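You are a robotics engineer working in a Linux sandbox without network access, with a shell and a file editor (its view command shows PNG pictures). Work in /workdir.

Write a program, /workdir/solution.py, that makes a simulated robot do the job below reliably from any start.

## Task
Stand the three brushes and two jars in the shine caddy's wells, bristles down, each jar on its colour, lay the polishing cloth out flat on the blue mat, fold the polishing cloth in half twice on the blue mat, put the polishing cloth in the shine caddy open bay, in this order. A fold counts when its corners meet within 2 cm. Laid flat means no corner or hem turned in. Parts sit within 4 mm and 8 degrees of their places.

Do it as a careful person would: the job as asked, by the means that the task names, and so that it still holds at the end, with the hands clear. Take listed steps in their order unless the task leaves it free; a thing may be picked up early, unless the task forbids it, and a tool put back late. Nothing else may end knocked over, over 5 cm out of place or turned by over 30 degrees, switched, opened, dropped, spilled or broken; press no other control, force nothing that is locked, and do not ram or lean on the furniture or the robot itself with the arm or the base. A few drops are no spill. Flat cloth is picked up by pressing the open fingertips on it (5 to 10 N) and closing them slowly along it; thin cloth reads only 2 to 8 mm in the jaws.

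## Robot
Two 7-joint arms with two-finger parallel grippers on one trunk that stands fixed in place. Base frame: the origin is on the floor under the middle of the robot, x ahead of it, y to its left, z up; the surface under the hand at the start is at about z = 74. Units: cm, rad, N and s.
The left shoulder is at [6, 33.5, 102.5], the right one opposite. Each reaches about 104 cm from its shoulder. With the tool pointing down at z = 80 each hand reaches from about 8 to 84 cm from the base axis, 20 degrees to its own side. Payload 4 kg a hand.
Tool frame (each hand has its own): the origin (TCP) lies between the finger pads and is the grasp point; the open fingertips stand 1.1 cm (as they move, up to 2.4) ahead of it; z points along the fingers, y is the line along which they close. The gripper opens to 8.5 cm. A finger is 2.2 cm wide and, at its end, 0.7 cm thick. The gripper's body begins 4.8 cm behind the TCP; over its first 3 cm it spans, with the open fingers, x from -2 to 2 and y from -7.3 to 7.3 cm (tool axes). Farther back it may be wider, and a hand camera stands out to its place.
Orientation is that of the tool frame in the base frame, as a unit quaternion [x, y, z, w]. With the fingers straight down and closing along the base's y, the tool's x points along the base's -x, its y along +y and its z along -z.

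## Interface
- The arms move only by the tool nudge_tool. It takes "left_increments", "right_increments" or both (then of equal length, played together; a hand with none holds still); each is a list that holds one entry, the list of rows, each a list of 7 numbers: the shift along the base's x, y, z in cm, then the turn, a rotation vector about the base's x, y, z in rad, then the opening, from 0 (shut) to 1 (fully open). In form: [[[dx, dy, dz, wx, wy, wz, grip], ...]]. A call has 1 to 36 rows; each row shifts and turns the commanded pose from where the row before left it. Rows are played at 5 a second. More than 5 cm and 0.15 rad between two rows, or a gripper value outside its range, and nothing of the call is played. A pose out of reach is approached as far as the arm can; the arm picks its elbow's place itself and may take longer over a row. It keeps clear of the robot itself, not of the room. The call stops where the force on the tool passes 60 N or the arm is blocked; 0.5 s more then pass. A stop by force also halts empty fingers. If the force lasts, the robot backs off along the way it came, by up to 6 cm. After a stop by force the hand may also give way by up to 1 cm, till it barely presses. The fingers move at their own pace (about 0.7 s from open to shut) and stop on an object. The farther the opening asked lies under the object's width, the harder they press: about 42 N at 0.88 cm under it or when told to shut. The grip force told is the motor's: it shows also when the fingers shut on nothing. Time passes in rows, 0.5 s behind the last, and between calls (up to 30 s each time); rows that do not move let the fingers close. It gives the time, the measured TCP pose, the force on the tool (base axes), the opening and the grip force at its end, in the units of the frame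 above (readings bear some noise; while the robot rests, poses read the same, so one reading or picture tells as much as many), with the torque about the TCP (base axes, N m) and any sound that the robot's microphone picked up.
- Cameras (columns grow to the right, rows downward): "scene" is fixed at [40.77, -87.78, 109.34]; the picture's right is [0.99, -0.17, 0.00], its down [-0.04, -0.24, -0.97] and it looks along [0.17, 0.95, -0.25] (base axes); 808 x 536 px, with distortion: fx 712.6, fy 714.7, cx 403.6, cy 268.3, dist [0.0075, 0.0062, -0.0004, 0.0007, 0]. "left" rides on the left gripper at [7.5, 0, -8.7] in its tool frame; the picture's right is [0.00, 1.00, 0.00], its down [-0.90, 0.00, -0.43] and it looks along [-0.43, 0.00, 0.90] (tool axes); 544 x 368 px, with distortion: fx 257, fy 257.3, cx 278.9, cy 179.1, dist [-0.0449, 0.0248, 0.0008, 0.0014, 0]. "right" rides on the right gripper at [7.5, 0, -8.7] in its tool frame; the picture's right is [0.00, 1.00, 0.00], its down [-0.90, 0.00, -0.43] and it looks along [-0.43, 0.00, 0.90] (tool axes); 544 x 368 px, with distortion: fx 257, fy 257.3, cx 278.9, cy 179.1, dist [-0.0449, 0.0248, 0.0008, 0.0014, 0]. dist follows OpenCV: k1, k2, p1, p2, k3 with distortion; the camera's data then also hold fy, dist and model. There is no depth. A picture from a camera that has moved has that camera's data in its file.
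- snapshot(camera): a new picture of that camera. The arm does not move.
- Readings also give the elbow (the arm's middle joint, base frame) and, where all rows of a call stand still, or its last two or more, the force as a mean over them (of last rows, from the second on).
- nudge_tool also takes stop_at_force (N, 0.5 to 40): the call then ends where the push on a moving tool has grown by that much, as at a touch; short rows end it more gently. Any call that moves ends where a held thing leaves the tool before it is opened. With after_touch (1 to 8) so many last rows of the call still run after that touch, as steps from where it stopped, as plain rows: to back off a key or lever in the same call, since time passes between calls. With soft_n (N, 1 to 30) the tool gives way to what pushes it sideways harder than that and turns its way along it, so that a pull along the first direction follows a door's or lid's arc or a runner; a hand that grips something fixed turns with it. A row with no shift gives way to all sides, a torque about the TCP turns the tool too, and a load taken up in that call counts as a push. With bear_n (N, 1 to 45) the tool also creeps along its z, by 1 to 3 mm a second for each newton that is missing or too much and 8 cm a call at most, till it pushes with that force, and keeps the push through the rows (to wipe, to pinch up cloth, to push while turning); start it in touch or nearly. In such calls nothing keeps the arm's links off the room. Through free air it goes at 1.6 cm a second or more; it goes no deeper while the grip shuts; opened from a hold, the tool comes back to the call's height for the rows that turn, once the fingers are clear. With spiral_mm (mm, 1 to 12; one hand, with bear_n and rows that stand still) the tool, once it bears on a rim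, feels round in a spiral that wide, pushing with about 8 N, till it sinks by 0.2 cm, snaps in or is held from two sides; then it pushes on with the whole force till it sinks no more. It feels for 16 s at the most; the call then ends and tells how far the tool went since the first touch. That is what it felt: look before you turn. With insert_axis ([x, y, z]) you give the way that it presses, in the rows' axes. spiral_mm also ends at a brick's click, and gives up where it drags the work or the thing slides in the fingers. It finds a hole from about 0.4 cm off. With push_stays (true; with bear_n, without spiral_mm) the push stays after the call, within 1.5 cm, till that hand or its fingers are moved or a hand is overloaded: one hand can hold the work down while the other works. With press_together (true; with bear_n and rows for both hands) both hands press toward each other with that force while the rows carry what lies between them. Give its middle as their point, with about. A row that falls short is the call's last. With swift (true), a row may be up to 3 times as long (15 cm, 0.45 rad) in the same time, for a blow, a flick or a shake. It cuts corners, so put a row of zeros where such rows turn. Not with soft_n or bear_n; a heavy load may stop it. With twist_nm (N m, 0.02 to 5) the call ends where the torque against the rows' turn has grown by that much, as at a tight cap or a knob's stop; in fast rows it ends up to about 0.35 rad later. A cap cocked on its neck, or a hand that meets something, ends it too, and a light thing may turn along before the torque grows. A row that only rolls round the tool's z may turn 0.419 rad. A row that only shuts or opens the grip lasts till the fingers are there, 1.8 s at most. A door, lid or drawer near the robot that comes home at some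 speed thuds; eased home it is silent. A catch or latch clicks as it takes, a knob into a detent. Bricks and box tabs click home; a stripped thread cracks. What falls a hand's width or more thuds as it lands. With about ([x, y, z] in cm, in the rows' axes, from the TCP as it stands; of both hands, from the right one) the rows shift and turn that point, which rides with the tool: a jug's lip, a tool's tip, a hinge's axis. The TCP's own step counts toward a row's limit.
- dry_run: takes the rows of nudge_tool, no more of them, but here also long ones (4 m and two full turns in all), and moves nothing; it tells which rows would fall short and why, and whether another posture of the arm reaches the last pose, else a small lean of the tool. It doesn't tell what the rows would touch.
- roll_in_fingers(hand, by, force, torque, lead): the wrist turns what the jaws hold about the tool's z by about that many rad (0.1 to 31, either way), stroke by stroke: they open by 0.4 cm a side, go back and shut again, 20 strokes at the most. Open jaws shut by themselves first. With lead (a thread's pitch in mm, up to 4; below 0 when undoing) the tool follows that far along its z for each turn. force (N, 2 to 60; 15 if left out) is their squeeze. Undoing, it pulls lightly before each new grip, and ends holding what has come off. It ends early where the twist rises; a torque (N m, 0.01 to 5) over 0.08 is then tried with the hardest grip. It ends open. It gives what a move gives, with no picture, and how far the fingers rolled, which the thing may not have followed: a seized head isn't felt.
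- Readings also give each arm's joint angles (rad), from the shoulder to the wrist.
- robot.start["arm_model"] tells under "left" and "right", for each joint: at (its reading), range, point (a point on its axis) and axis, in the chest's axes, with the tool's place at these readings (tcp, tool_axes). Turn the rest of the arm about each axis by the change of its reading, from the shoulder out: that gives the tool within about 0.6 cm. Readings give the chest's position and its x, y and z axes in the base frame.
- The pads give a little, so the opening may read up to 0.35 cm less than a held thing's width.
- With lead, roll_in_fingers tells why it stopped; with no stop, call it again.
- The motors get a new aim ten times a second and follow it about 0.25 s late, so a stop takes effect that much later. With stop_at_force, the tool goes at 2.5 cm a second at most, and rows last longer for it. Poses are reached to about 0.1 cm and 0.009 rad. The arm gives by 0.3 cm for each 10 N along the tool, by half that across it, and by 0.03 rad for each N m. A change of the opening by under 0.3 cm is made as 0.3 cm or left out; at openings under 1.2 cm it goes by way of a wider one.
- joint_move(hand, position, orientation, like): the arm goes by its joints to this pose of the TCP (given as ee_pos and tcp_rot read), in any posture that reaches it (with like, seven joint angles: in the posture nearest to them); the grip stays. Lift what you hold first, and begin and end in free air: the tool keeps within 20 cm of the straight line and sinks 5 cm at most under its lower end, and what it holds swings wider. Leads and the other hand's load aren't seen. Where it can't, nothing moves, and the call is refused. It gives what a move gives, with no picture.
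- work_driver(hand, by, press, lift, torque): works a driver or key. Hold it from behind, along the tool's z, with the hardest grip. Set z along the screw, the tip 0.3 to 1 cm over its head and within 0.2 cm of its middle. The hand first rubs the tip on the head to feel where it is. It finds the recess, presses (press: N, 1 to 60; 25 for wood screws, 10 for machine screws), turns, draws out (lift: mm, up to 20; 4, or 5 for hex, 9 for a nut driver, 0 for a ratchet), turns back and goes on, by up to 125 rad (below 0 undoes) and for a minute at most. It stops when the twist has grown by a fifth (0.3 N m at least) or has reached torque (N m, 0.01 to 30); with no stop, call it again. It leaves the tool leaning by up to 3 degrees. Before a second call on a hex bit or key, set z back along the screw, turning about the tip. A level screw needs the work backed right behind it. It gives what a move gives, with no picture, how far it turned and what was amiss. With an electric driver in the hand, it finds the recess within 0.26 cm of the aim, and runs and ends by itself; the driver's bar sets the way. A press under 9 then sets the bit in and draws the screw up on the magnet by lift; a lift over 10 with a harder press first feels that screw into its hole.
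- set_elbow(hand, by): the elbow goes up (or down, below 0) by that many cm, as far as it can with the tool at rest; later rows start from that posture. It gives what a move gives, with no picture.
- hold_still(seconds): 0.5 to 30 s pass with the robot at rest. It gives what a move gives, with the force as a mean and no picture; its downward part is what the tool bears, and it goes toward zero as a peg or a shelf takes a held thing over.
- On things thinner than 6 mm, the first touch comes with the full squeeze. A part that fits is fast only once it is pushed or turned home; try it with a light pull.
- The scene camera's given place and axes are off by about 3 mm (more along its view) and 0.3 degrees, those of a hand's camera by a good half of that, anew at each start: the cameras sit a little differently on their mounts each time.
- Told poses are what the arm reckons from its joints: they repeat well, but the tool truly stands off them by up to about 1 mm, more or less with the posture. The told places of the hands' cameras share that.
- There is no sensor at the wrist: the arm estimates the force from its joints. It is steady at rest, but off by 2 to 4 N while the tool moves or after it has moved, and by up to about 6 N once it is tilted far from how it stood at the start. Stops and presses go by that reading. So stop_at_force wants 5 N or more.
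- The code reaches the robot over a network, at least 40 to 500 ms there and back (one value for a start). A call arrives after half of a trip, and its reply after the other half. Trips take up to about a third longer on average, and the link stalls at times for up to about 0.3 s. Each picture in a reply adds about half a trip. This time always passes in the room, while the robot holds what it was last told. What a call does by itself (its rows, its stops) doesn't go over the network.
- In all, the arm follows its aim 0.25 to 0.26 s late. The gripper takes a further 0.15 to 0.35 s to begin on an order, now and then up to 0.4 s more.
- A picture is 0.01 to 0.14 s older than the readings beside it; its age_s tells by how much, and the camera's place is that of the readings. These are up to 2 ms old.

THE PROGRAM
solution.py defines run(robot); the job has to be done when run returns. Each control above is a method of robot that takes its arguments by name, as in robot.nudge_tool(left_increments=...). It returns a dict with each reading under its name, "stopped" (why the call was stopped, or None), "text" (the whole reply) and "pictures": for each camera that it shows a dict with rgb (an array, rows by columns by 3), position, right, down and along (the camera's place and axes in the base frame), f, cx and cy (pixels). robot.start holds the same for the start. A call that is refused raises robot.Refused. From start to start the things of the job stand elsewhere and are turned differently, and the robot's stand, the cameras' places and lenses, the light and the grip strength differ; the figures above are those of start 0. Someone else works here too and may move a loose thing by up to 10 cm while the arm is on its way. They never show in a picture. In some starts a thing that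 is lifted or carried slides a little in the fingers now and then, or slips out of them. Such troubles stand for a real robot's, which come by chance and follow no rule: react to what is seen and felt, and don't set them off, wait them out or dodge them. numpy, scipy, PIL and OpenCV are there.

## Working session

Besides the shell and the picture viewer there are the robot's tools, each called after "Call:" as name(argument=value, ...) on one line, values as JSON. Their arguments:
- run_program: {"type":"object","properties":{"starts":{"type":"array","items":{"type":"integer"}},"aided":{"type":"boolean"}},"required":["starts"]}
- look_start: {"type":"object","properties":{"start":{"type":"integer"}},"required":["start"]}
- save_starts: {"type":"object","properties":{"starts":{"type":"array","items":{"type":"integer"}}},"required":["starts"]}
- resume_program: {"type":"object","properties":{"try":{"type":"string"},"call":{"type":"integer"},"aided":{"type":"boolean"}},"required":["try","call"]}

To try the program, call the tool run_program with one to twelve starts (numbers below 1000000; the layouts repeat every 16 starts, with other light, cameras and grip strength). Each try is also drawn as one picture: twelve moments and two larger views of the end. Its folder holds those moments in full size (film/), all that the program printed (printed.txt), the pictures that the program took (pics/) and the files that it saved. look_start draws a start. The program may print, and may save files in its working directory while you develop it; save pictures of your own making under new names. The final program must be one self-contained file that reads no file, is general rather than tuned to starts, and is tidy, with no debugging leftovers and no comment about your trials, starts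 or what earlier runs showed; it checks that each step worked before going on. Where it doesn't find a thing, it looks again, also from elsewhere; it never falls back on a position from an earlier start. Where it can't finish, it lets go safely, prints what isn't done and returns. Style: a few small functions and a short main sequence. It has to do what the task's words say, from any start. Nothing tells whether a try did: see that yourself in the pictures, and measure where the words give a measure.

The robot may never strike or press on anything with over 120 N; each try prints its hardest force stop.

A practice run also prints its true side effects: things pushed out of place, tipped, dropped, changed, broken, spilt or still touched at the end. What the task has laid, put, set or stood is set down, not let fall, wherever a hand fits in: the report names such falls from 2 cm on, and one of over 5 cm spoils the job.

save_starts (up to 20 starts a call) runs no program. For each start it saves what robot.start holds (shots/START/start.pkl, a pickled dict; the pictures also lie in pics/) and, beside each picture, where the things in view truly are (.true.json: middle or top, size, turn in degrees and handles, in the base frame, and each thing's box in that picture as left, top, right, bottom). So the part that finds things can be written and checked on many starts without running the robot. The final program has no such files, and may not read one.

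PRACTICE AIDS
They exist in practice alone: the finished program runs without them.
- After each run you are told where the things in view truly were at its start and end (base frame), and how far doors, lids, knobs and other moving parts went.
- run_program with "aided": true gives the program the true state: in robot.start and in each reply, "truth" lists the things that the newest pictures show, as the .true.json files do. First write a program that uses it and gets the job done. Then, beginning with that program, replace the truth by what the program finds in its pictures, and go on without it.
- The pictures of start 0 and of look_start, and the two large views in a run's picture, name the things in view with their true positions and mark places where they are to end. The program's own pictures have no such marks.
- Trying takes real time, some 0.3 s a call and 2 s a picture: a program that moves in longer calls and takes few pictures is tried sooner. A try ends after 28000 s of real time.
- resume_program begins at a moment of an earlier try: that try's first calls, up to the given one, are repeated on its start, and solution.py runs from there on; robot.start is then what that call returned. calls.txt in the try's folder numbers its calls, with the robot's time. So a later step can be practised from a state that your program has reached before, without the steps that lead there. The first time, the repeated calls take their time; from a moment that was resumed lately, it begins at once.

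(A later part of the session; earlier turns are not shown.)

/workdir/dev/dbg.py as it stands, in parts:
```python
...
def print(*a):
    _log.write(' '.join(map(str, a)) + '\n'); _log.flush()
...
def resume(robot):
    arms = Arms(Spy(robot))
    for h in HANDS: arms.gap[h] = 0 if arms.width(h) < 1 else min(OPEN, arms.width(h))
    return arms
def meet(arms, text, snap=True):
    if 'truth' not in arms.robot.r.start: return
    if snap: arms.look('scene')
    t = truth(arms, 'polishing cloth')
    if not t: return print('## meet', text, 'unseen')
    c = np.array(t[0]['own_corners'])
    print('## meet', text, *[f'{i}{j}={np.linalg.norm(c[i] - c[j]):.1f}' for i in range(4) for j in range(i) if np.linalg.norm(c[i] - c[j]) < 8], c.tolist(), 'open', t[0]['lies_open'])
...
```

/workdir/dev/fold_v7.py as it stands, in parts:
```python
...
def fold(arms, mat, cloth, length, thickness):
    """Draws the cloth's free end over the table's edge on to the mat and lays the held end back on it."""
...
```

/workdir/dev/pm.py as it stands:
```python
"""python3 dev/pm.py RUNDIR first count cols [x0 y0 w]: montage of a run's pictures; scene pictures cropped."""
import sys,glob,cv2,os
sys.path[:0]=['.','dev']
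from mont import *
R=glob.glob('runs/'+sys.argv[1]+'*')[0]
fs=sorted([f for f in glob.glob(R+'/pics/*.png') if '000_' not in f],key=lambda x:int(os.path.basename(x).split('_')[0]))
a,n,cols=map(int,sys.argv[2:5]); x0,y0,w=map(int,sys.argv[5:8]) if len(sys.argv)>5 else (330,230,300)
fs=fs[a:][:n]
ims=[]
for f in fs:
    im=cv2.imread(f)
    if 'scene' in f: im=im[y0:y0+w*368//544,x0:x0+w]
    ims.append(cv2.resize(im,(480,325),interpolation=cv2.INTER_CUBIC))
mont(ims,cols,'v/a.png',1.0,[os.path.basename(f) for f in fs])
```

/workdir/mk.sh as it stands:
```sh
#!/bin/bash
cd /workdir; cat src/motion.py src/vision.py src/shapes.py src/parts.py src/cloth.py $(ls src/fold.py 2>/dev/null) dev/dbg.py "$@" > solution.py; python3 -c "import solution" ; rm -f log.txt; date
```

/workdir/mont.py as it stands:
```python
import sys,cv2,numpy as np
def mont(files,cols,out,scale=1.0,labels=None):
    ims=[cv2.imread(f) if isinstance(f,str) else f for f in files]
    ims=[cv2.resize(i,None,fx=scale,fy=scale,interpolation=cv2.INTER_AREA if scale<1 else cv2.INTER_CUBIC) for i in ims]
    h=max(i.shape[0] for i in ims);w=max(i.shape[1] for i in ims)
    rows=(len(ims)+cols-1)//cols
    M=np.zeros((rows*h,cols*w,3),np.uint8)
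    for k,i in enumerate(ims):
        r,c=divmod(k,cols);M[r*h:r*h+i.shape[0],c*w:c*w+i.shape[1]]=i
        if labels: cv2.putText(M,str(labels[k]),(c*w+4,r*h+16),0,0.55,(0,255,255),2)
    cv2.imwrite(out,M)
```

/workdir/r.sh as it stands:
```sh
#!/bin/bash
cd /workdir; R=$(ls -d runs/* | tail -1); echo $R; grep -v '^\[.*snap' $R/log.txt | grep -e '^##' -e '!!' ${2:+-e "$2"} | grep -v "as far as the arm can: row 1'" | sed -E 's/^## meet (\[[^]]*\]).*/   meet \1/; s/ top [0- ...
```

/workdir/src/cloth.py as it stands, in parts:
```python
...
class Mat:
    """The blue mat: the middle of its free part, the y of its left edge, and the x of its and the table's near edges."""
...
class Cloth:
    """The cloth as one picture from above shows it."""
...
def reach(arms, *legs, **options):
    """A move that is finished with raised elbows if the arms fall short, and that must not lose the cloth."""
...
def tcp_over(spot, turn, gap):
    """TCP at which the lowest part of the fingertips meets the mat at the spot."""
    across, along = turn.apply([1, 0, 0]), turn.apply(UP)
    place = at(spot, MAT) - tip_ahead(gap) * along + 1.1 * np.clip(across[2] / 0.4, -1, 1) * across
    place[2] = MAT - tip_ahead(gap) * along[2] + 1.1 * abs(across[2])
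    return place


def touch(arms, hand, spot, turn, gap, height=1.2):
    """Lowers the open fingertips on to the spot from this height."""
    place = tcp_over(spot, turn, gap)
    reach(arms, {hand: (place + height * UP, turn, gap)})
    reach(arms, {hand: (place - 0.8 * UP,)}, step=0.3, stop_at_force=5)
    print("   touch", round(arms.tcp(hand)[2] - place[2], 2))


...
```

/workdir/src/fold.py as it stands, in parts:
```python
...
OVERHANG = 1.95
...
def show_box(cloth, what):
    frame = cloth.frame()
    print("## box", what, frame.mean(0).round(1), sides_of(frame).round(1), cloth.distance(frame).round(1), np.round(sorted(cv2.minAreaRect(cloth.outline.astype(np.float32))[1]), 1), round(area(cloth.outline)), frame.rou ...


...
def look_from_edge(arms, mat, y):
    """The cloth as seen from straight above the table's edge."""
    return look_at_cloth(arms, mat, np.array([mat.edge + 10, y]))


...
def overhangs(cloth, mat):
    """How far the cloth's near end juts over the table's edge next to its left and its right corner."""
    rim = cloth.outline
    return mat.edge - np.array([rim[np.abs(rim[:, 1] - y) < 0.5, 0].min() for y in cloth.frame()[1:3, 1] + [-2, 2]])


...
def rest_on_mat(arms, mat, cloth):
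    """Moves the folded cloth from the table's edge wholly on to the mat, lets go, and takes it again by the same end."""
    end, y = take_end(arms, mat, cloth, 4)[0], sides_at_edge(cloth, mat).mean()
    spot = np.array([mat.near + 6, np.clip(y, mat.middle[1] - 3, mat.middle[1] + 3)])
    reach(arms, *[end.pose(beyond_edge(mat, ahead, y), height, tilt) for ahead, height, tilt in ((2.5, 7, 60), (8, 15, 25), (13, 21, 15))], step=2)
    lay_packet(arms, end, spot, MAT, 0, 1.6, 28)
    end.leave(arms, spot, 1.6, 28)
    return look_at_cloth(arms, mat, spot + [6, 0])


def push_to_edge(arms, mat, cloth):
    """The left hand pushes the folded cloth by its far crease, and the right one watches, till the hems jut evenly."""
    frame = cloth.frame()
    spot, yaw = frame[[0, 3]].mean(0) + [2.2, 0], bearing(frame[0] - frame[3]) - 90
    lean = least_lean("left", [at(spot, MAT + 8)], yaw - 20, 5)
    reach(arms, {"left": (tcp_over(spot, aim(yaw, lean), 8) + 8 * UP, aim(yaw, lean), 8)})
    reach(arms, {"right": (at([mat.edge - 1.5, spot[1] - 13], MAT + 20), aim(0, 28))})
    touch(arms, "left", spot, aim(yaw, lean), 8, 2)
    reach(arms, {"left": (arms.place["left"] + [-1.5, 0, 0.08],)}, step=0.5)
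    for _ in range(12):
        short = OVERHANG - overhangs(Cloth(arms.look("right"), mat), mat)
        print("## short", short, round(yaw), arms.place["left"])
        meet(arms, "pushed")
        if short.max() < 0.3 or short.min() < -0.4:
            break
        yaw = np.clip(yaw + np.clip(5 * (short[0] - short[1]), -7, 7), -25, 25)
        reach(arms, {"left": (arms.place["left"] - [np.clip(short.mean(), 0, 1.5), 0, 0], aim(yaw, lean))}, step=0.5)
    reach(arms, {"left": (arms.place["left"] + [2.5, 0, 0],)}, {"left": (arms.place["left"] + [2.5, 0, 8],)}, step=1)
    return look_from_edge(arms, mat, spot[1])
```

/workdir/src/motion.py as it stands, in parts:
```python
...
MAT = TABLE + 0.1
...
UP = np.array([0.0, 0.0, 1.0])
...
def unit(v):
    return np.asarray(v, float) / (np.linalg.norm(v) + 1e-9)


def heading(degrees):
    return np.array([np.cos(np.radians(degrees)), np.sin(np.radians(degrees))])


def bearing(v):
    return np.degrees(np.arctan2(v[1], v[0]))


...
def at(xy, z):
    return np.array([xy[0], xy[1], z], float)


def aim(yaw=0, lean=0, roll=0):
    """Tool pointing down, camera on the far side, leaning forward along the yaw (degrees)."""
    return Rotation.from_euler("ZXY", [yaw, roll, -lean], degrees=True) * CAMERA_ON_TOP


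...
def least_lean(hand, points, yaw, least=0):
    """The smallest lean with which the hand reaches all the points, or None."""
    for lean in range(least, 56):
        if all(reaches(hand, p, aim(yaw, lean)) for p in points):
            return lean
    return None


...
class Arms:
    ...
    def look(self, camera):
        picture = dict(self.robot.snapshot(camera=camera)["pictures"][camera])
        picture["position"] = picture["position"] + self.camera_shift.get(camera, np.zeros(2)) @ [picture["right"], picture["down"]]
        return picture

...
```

Call:
resume_program(try="088_start11", call=192, aided=true)

```text
start 11: the program ran to its end; ended at 360 s after 17 calls; force stops 0; side effects: none; picture: runs/100_start11/film.png
truly, at the start (base frame, cm): black cream jar middle [65.2, -23.6, 76.9], turned 0.0 degrees; brown cream jar middle [57.4, -23.6, 76.9], turned 0.0 degrees; dauber brush middle [71.8, -23.3, 78.7], turned -90.0 degrees; dauber brush middle [71.8, -31.3, 78.7], turned -90.0 degrees; shine brush middle [61.2, -31.3, 76.8], turned 0.0 degrees; polishing cloth middle [78.1, -6.7, 76.0], its own corners [[73.6, 1.4, 74.2], [69.3, -7.6, 74.5], [84.9, -9.7, 74.2], [84.1, 0.9, 74.3]], 24% lying open; blue mat top [70.8, 3.0, 74.1], turned -90.0 degrees; shine caddy open bay top [64.3, -27.3, 74.8], turned 0.0 degrees; navy cream jar middle [57.3, 26.3, 76.1], turned -90.0 degrees; thumb nut middle [55.8, -41.2, 74.7], turned -90.0 degrees; suede brush middle [68.3, 26.3, 76.0], turned -2.0 degrees; spacer middle [55.8, -46.8, 75.7], turned -90.0 degrees; thumb nut middle [62.0, -41.2, 74.7], turned -90.0 degrees; spacer middle [62.0, -46.8, 75.7], turned -90.0 degrees; sole brush middle [56.3, -56.5, 76.0],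 turned -88.0 degrees; thumb nut middle [68.2, -41.2, 74.7], turned -90.0 degrees
truly, at the end (base frame, cm): black cream jar middle [65.2, -23.6, 76.9], turned 0.0 degrees; brown cream jar middle [57.4, -23.6, 76.9], turned 0.0 degrees; dauber brush middle [71.8, -23.3, 78.7], turned -90.0 degrees; dauber brush middle [71.8, -31.3, 78.7], turned -90.0 degrees; shine brush middle [61.2, -31.3, 76.8], turned 0.0 degrees; polishing cloth middle [57.2, 1.4, 74.6], its own corners [[52.2, -6.1, 74.2], [51.6, -6.9, 74.2], [50.8, -6.5, 74.3], [50.1, -5.0, 74.6]], 27% lying open; blue mat top [70.8, 3.0, 74.1], turned -90.0 degrees; shine caddy open bay top [64.3, -27.3, 74.8], turned 0.0 degrees; thumb nut middle [55.8, -41.2, 74.7], turned -90.0 degrees; thumb nut middle [62.0, -41.2, 74.7], turned -90.0 degrees; spacer middle [55.8, -46.8, 75.7], turned -90.0 degrees; spacer middle [62.0, -46.8, 75.7], turned -90.0 degrees; thumb nut middle [68.2, -41.2, 74.7], turned -90.0 degrees; shine caddy middle [71.0, -27.3, 75.4], turned 0.0 degrees; spacer middle [68.2, -46.8, 75.7], turned -90.0 degrees; thumb nut middle [74.4, -41.2, 74.7], turned -90.0 degrees
truly, parts that move: brown carton right wall turns from 90 (shut) to 0 (open) degrees: 2 at the start, 2 to 2 on the way, 2 at the end; brown carton right bottom flap turns from 90 (shut) to 0 (open) degrees: -0 at the start, -0 to -0 on the way, -0 at the end
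```

```bash
cd /workdir; ./r.sh 40 touch; python3 dev/pm.py 100 -6 6 3 300 260 340
```

```text
runs/100_start11
   touch 0.57
## meet touch 10=0.6 20=1.4 21=1.1 30=0.9 31=1.0 32=1.3 [[56.4, -5.1, 74.2], [55.9, -5.4, 74.3], [55.1, -4.8, 74.7], [56.4, -4.8, 75.0]] open 0.26
## f [1.6 0.  4.6]
## meet dragged 3 10=0.8 20=1.5 21=1.1 30=1.1 31=1.2 32=0.9 [[55.9, -5.4, 74.2], [55.4, -6.0, 74.2], [54.5, -5.5, 74.6], [55.2, -5.0, 74.9]] open 0.26
## meet dragged 5.5 10=0.9 20=1.6 21=1.0 30=1.8 31=1.8 32=1.2 [[54.3, -5.7, 74.2], [53.7, -6.4, 74.3], [52.8, -6.0, 74.5], [52.9, -4.9, 75.0]] open 0.26
## meet dragged 8.2 10=1.0 20=1.6 21=1.0 30=2.5 31=2.6 32=1.8 [[52.2, -6.1, 74.2], [51.6, -6.9, 74.2], [50.7, -6.5, 74.3], [50.0, -4.9, 74.6]] open 0.26
## meet end 10=1.0 20=1.5 21=0.9 30=2.4 31=2.5 32=1.7 [[52.2, -6.1, 74.2], [51.6, -6.9, 74.2], [50.8, -6.5, 74.3], [50.1, -5.0, 74.6]] open 0.27
## box end [57.2  1.4] [16.  13.4 18.3 12.5] [0.1 0.3 1.2 0.4] [13.6 17.8] 220 [[63.5, 9.3], [47.8, 6.1], [49.9, -7.2], [67.7, -2.5]]
## juts [ 0.58 -1.02]
```

View /workdir/v/a.png

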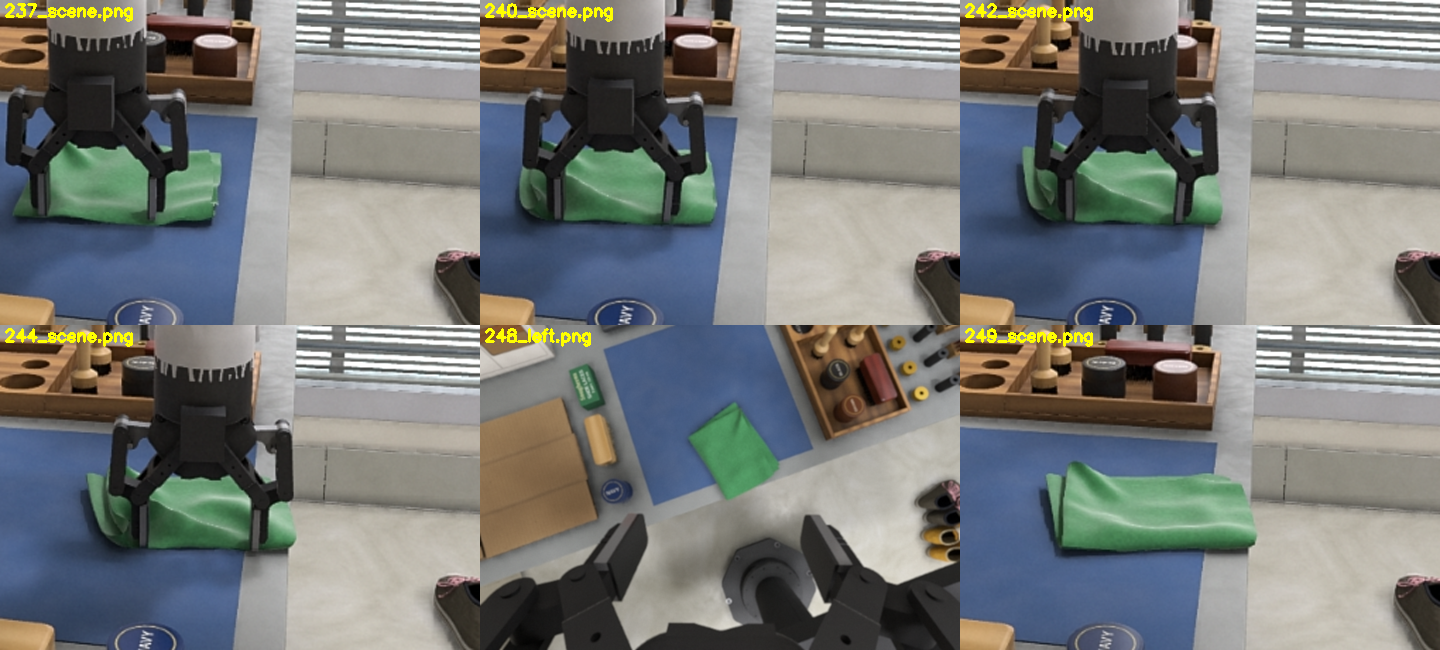

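```bash
cd /workdir; cat > dev/e51.py <<'E'

def run(robot):
    arms = resume(robot)
    mat = Mat([70.7, 3.2], 20.8, 52.8, 48.78)
    arms.camera_shift = {'left': np.array([0.08, 0.32]), 'right': np.array([0.02, 0])}
    cloth = Cloth(arms.look('left'), mat)
    frame = cloth.frame()
    along = unit(frame[0] - frame[2])
    spot = frame[0] + 1.5 * along
    turn = aim(bearing(along), 0)
    reach(arms, {'left': (tcp_over(spot, turn, 3) + 8 * UP, turn, 3)})
    reach(arms, {"right": (at([mat.edge - 1.5, -12], MAT + 20), aim(0, 28))})
    touch(arms, 'left', spot, turn, 3, 2.5)
    start = arms.place['left'] + 0.05 * UP
    for d in (4, 6.5, 9, 12, 14.5):
        reach(arms, {'left': (start - at(d * along, 0.0),)}, step=0.5)
        print('## juts', overhangs(Cloth(arms.look('right'), mat), mat))
        meet(arms, f'dragged {d}')
    reach(arms, {'left': (arms.place['left'] + at(3 * along, 0),)}, {'left': (arms.place['left'] + at(3 * along, 8),)})
    cloth = look_from_edge(arms, mat, 0)
    meet(arms, 'end'); show_box(cloth, 'end'); print('## juts', overhangs(cloth, mat))
E
./mk.sh dev/e51.py
```

```text
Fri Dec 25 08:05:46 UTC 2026
```

Call:
resume_program(try="088_start11", call=192, aided=true)

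```text
start 11: the program ran to its end; ended at 367 s after 25 calls; force stops 0; side effects: none; picture: runs/101_start11/film.png
truly, at the start (base frame, cm): black cream jar middle [65.2, -23.6, 76.9], turned 0.0 degrees; brown cream jar middle [57.4, -23.6, 76.9], turned 0.0 degrees; dauber brush middle [71.8, -23.3, 78.7], turned -90.0 degrees; dauber brush middle [71.8, -31.3, 78.7], turned -90.0 degrees; shine brush middle [61.2, -31.3, 76.8], turned 0.0 degrees; polishing cloth middle [78.1, -6.7, 76.0], its own corners [[73.6, 1.4, 74.2], [69.3, -7.6, 74.5], [84.9, -9.7, 74.2], [84.1, 0.9, 74.3]], 24% lying open; blue mat top [70.8, 3.0, 74.1], turned -90.0 degrees; shine caddy open bay top [64.3, -27.3, 74.8], turned 0.0 degrees; navy cream jar middle [57.3, 26.3, 76.1], turned -90.0 degrees; thumb nut middle [55.8, -41.2, 74.7], turned -90.0 degrees; suede brush middle [68.3, 26.3, 76.0], turned -2.0 degrees; spacer middle [55.8, -46.8, 75.7], turned -90.0 degrees; thumb nut middle [62.0, -41.2, 74.7], turned -90.0 degrees; spacer middle [62.0, -46.8, 75.7], turned -90.0 degrees; sole brush middle [56.3, -56.5, 76.0], turned -88.0 degrees; thumb nut middle [68.2, -41.2, 74.7], turned -90.0 degrees
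truly, at the end (base frame, cm): black cream jar middle [65.2, -23.6, 76.9], turned 0.0 degrees; brown cream jar middle [57.4, -23.6, 76.9], turned 0.0 degrees; dauber brush middle [71.8, -23.3, 78.7], turned -90.0 degrees; dauber brush middle [71.8, -31.3, 78.7], turned -90.0 degrees; shine brush middle [61.2, -31.3, 76.8], turned 0.0 degrees; polishing cloth middle [56.5, -4.4, 74.6], its own corners [[51.0, -11.6, 74.1], [50.4, -12.2, 74.1], [49.5, -11.7, 74.6], [50.7, -11.5, 74.9]], 26% lying open; blue mat top [70.8, 3.0, 74.1], turned -90.0 degrees; shine caddy open bay top [64.3, -27.3, 74.8], turned 0.0 degrees; thumb nut middle [55.8, -41.2, 74.7], turned -90.0 degrees; thumb nut middle [62.0, -41.2, 74.7], turned -90.0 degrees; spacer middle [55.8, -46.8, 75.7], turned -90.0 degrees; spacer middle [62.0, -46.8, 75.7], turned -90.0 degrees; thumb nut middle [68.2, -41.2, 74.7], turned -90.0 degrees; shine caddy middle [71.0, -27.3, 75.4], turned 0.0 degrees; spacer middle [68.2, -46.8, 75.7], turned -90.0 degrees; thumb nut middle [74.4, -41.2, 74.7], turned -90.0 degrees
truly, parts that move: brown carton right top flap turns from 90 (shut) to 0 (open) degrees: -0 at the start, -0 to -0 on the way, -0 at the end; brown carton right wall turns from 90 (shut) to 0 (open) degrees: 2 at the start, 2 to 2 on the way, 2 at the end; brown carton right bottom flap turns from 90 (shut) to 0 (open) degrees: -0 at the start, -0 to -0 on the way, -0 at the end
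```

```bash
cd /workdir; ./r.sh 40 touch; python3 dev/pm.py 101 -12 12 4 300 260 340
```

```text
runs/101_start11
   touch 0.16
## juts [-6.22 -6.52]
## meet dragged 4 10=0.6 20=1.5 21=1.1 30=0.9 31=1.0 32=1.2 [[56.4, -5.1, 74.2], [55.9, -5.4, 74.3], [55.1, -4.8, 74.8], [56.3, -4.8, 75.0]] open 0.25
## juts [-5.32 -5.82]
## meet dragged 6.5 10=0.7 20=1.5 21=1.2 30=0.8 31=1.1 32=1.3 [[55.8, -5.8, 74.2], [55.3, -6.3, 74.3], [54.4, -5.6, 74.8], [55.7, -5.6, 75.0]] open 0.24
## juts [-3.42 -4.02]
## meet dragged 9 10=0.9 20=1.5 21=1.2 30=0.8 31=1.1 32=1.2 [[54.2, -7.4, 74.2], [53.6, -8.0, 74.3], [52.8, -7.3, 74.8], [54.0, -7.3, 75.0]] open 0.24
## juts [-1.22 -2.02]
## meet dragged 12 10=0.8 20=1.6 21=1.1 30=0.9 31=1.0 32=1.2 [[52.3, -9.5, 74.2], [51.7, -10.0, 74.2], [50.8, -9.5, 74.7], [52.0, -9.4, 75.0]] open 0.24
## juts [ 0.78 -0.52]
## meet dragged 14.5 10=0.8 20=1.6 21=1.1 30=0.9 31=1.1 32=1.3 [[51.0, -11.6, 74.1], [50.4, -12.2, 74.1], [49.5, -11.7, 74.6], [50.7, -11.5, 74.9]] open 0.24
## meet end 10=0.8 20=1.6 21=1.1 30=0.9 31=1.1 32=1.3 [[51.0, -11.6, 74.1], [50.4, -12.2, 74.1], [49.5, -11.7, 74.6], [50.7, -11.5, 74.9]] open 0.26
## box end [56.4 -4.2] [15.5 13.5 17.1 12.4] [0.6 0.7 0.5 0.7] [13.5 16.8] 207 [[62.9, 3.0], [47.5, 1.2], [49.3, -12.2], [66.1, -8.9]]
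## juts [ 0.98 -0.22]
```

View /workdir/v/a.png

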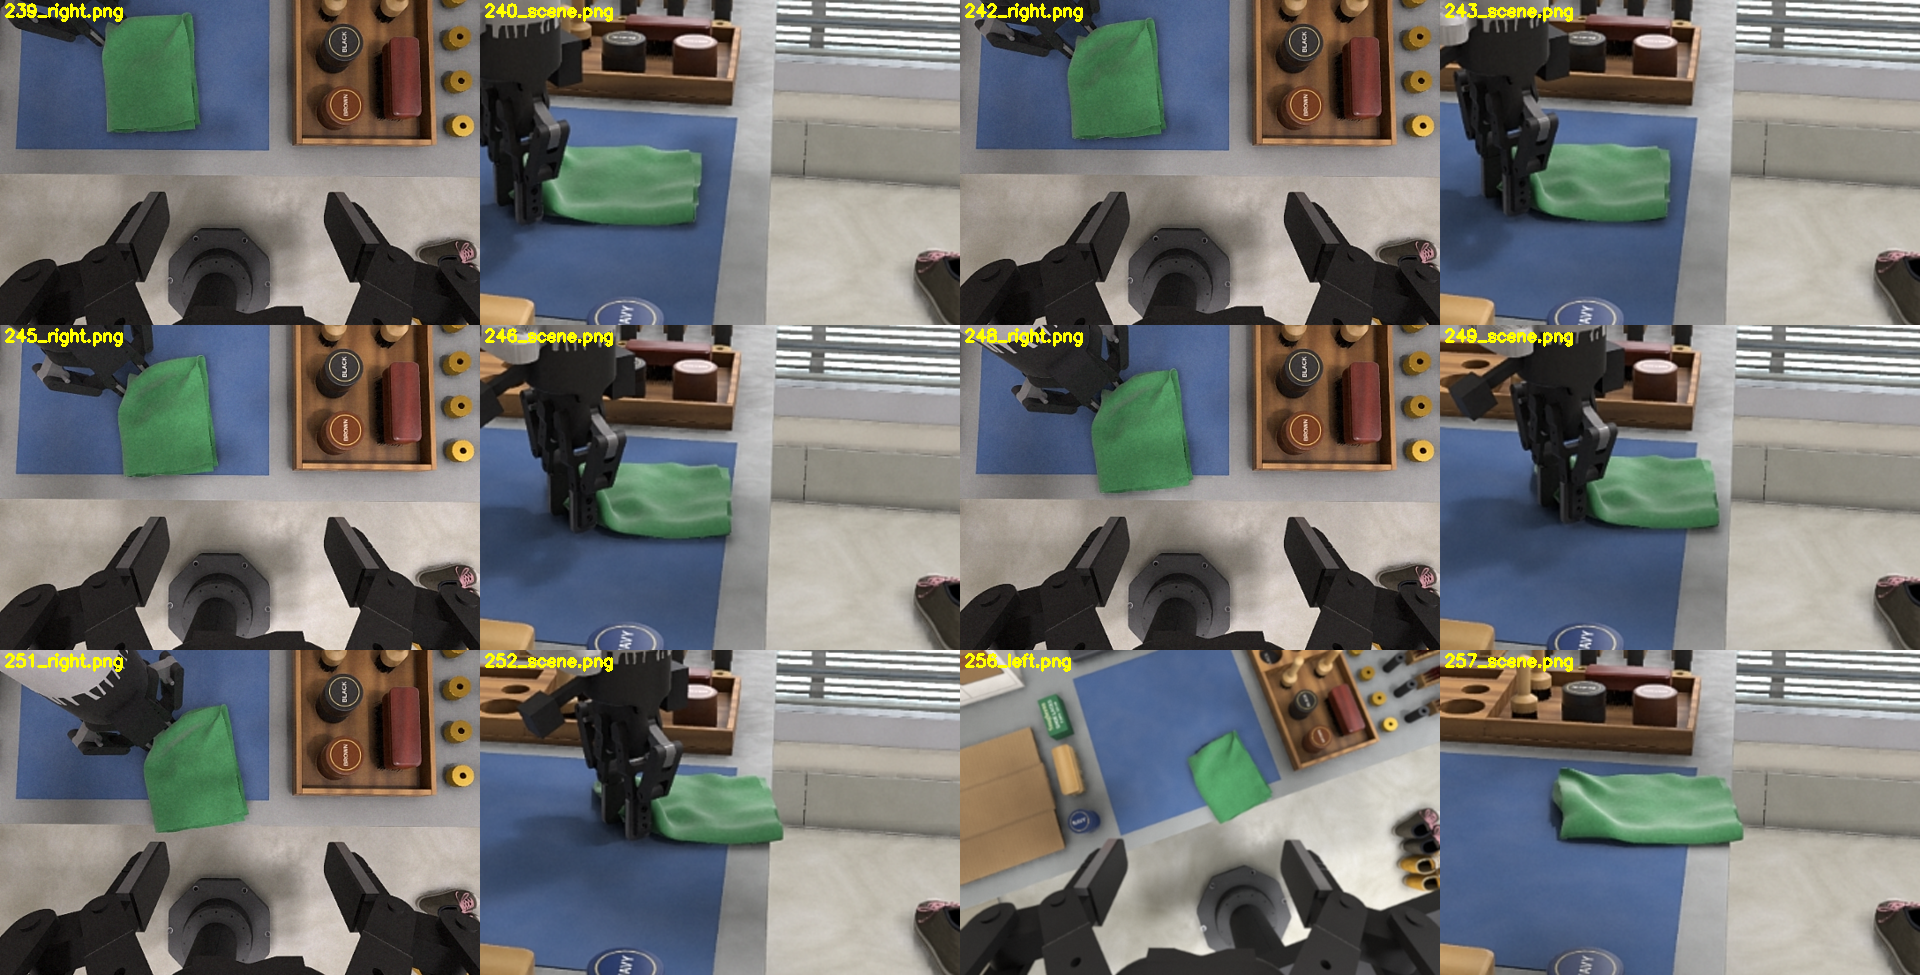

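```bash
cd /workdir; python3 - <<'E'
s=open('src/fold.py').read()
i=s.index('def push_to_edge')
s=s[:i]+'''def push_to_edge(arms, mat, cloth):
    """The left hand pushes the folded cloth by its closed corner, and the right one watches, till the hems jut evenly."""
    frame = cloth.frame()
    way = unit(frame[2] - frame[0])
    spot, y = frame[0] - 1.5 * way, frame[:, 1].mean()
    turn = aim(bearing(-way), least_lean("left", [at(spot, MAT + 8)], bearing(-way)))
    reach(arms, {"left": (tcp_over(spot, turn, 3) + 8 * UP, turn, 3)})
    reach(arms, {"right": (at([mat.edge - 1.5, y - 16], MAT + 20), aim(0, 28))})
    touch(arms, "left", spot, turn, 3, 2.5)
    reach(arms, {"left": (arms.place["left"] + at(4 * way, 0.05),)}, step=0.5)
    for _ in range(12):
        short = OVERHANG + 0.1 - overhangs(Cloth(arms.look("right"), mat), mat)
        print("## short", short, round(bearing(-way)), arms.place["left"])
        meet(arms, "pushed")
        if short.mean() < 0.15:
            break
        way = -heading(49 + np.clip(25 * (short[1] - short[0]), -25, 22))
        reach(arms, {"left": (arms.place["left"] + at(min(2, -short.mean() / way[0]) * way, 0),)}, step=0.5)
    back = arms.place["left"] + at(3.5 * heading(45), 0)
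    reach(arms, {"left": (back,)}, {"left": (back + 8 * UP,)}, step=1)
    return look_from_edge(arms, mat, y - 5)
'''
s=s.replace('''    spot = np.array([mat.near + 6, np.clip(y, mat.middle[1] - 3, mat.middle[1] + 3)])''','''    spot = np.array([mat.near + 4.3, mat.middle[1] + 3])''')
open('src/fold.py','w').write(s)
E
cat > dev/e49.py <<'E'

def run(robot):
    arms = resume(robot)
    mat = Mat([70.7, 3.2], 20.8, 52.8, 48.78)
    arms.camera_shift = {'left': np.array([0.08, 0.32]), 'right': np.array([0.02, 0])}
    cloth = Cloth(arms.look('left'), mat)
    cloth = push_to_edge(arms, mat, cloth)
    meet(arms, 'edge'); show_box(cloth, 'edge'); print('## juts', overhangs(cloth, mat))
    cloth = rest_on_mat(arms, mat, cloth)
    meet(arms, 'end'); show_box(cloth, 'end')
E
./mk.sh dev/e49.py
```

```text
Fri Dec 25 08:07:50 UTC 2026
```

Call:
resume_program(try="088_start11", call=192, aided=true)

```text
start 11: the program crashed; ended at 385 s after 40 calls; force stops 0; side effects: none; picture: runs/102_start11/film.png
truly, at the start (base frame, cm): black cream jar middle [65.2, -23.6, 76.9], turned 0.0 degrees; brown cream jar middle [57.4, -23.6, 76.9], turned 0.0 degrees; dauber brush middle [71.8, -23.3, 78.7], turned -90.0 degrees; dauber brush middle [71.8, -31.3, 78.7], turned -90.0 degrees; shine brush middle [61.2, -31.3, 76.8], turned 0.0 degrees; polishing cloth middle [78.1, -6.7, 76.0], its own corners [[73.6, 1.4, 74.2], [69.3, -7.6, 74.5], [84.9, -9.7, 74.2], [84.1, 0.9, 74.3]], 24% lying open; blue mat top [70.8, 3.0, 74.1], turned -90.0 degrees; shine caddy open bay top [64.3, -27.3, 74.8], turned 0.0 degrees; navy cream jar middle [57.3, 26.3, 76.1], turned -90.0 degrees; thumb nut middle [55.8, -41.2, 74.7], turned -90.0 degrees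; suede brush middle [68.3, 26.3, 76.0], turned -2.0 degrees; spacer middle [55.8, -46.8, 75.7], turned -90.0 degrees; thumb nut middle [62.0, -41.2, 74.7], turned -90.0 degrees; spacer middle [62.0, -46.8, 75.7], turned -90.0 degrees; sole brush middle [56.3, -56.5, 76.0], turned -88.0 degrees; thumb nut middle [68.2, -41.2, 74.7], turned -90.0 degrees
truly, at the end (base frame, cm): black cream jar middle [65.2, -23.6, 76.9], turned 0.0 degrees; brown cream jar middle [57.4, -23.6, 76.9], turned 0.0 degrees; dauber brush middle [71.8, -23.3, 78.7], turned -90.0 degrees; dauber brush middle [71.8, -31.3, 78.7], turned -90.0 degrees; shine brush middle [61.2, -31.3, 76.8], turned 0.0 degrees; polishing cloth middle [54.4, -5.7, 74.6], its own corners [[48.0, -12.0, 74.0], [47.3, -12.5, 73.8], [46.5, -11.9, 74.2], [47.5, -11.8, 74.7]], 25% lying open; blue mat top [70.8, 3.0, 74.1], turned -90.0 degrees; shine caddy open bay top [64.3, -27.3, 74.8], turned 0.0 degrees; navy cream jar middle [57.3, 26.3, 76.1], turned -90.0 degrees; shine caddy middle [71.0, -27.3, 75.4], turned 0.0 degrees; thumb nut middle [55.8, -41.2, 74.7], turned -90.0 degrees; suede brush middle [68.3, 26.3, 76.0], turned -2.0 degrees; thumb nut middle [62.0, -41.2, 74.7], turned -90.0 degrees; thumb nut middle [68.2, -41.2, 74.7], turned -90.0 degrees; spacer middle [55.8, -46.8, 75.7], turned -90.0 degrees; spacer middle [62.0, -46.8, 75.7], turned -90.0 degrees
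truly, parts that move: brown carton right top flap turns from 90 (shut) to 0 (open) degrees: -0 at the start, -0 to -0 on the way, -0 at the end; brown carton right wall turns from 90 (shut) to 0 (open) degrees: 2 at the start, 2 to 2 on the way, 2 at the end
Traceback (most recent call last):
  File "solution.py", line 1411, in run
    cloth = rest_on_mat(arms, mat, cloth)
  File "solution.py", line 1320, in rest_on_mat
    end, y = take_end(arms, mat, cloth, 4)[0], sides_at_edge(cloth, mat).mean()
             ~~~~~~~~^^^^^^^^^^^^^^^^^^^^^
  File "solution.py", line 1222, in take_end
    reach(arms, pose(4, 15, wide, 35), pose(-1, 4, wide, 55), pose(-3.6, 1, wide, 66), step=3)
    ~~~~~^^^^^^^^^^^^^^^^^^^^^^^^^^^^^^^^^^^^^^^^^^^^^^^^^^^^^^^^^^^^^^^^^^^^^^^^^^^^^^^^^^^^^
  File "solution.py", line 785, in reach
    raise Failed("the hands cannot get there")
<run_path>.Failed: the hands cannot get there
```

```bash
cd /workdir; ./r.sh 40 touch; python3 dev/pm.py 102 -12 12 4 300 260 340
```

```text
runs/102_start11
   touch 0.15
## short [8.27 8.57] 42 [69.01  7.47 76.54]
## meet pushed 10=0.6 20=1.5 21=1.1 30=0.9 31=1.0 32=1.2 [[56.4, -5.1, 74.2], [55.9, -5.4, 74.3], [55.1, -4.8, 74.8], [56.3, -4.8, 75.0]] open 0.25
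## short [7.97 8.17] 57 [67.91  5.8  76.54]
## meet pushed 10=0.7 20=1.6 21=1.2 30=0.9 31=1.1 32=1.2 [[56.0, -5.4, 74.2], [55.4, -5.8, 74.3], [54.6, -5.1, 74.8], [55.8, -5.1, 75.0]] open 0.24
## short [7.77 7.67] 54 [66.73  4.18 76.54]
## meet pushed 10=0.8 20=1.6 21=1.2 30=0.9 31=1.0 32=1.1 [[55.6, -5.5, 74.2], [55.0, -6.0, 74.3], [54.1, -5.3, 74.8], [55.2, -5.3, 75.0]] open 0.23
## short [6.47 5.97] 47 [65.36  2.73 76.54]
## meet pushed 10=0.8 20=1.7 21=1.2 30=0.9 31=1.1 32=1.2 [[54.0, -6.6, 74.2], [53.3, -7.0, 74.2], [52.4, -6.3, 74.7], [53.6, -6.3, 75.0]] open 0.23
## short [4.77 4.37] 36 [63.75  1.54 76.54]
## meet pushed 10=0.8 20=1.7 21=1.2 30=1.0 31=1.1 32=1.1 [[52.5, -7.8, 74.2], [51.8, -8.2, 74.1], [50.9, -7.6, 74.7], [52.0, -7.6, 75.0]] open 0.23
## short [2.97 2.87] 39 [62.19  0.28 76.54]
## meet pushed 10=0.8 20=1.6 21=1.1 30=0.9 31=1.1 32=1.1 [[50.9, -9.2, 74.1], [50.2, -9.6, 74.1], [49.4, -9.0, 74.6], [50.5, -8.9, 74.9]] open 0.23
## short [1.77 1.37] 46 [60.82 -1.17 76.54]
## meet pushed 10=0.8 20=1.7 21=1.2 30=0.9 31=1.1 32=1.2 [[49.4, -10.4, 74.1], [48.7, -10.8, 74.0], [47.8, -10.1, 74.5], [49.0, -10.1, 74.8]] open 0.23
## short [-0.03 -0.13] 39 [59.26 -2.43 76.54]
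## meet pushed 10=0.9 20=1.6 21=1.2 30=0.9 31=1.2 32=1.2 [[48.0, -12.0, 74.0], [47.3, -12.5, 73.8], [46.4, -11.8, 74.2], [47.5, -11.8, 74.7]] open 0.23
## meet edge 10=0.9 20=1.5 21=1.1 30=0.9 31=1.2 32=1.1 [[48.0, -12.0, 74.0], [47.3, -12.5, 73.8], [46.5, -11.9, 74.2], [47.5, -11.8, 74.7]] open 0.25
## box edge [54.4 -5.5] [15.  13.7 17.1 12. ] [0.7 0.9 0.7 0.9] [13.3 16.6] 201 [[61.2, 0.3], [46.2, 1.3], [46.4, -12.4], [63.6, -11.4]]
## juts [2.58 2.38]
   !! [right hand out of reach: row 15 (row 15: joint 4 at its end (1 is at the shoulder); sh]
   !! [right hand out of reach: row 1 (row 1: joint 4 at its end (1 is at the shoulder); shor]
```

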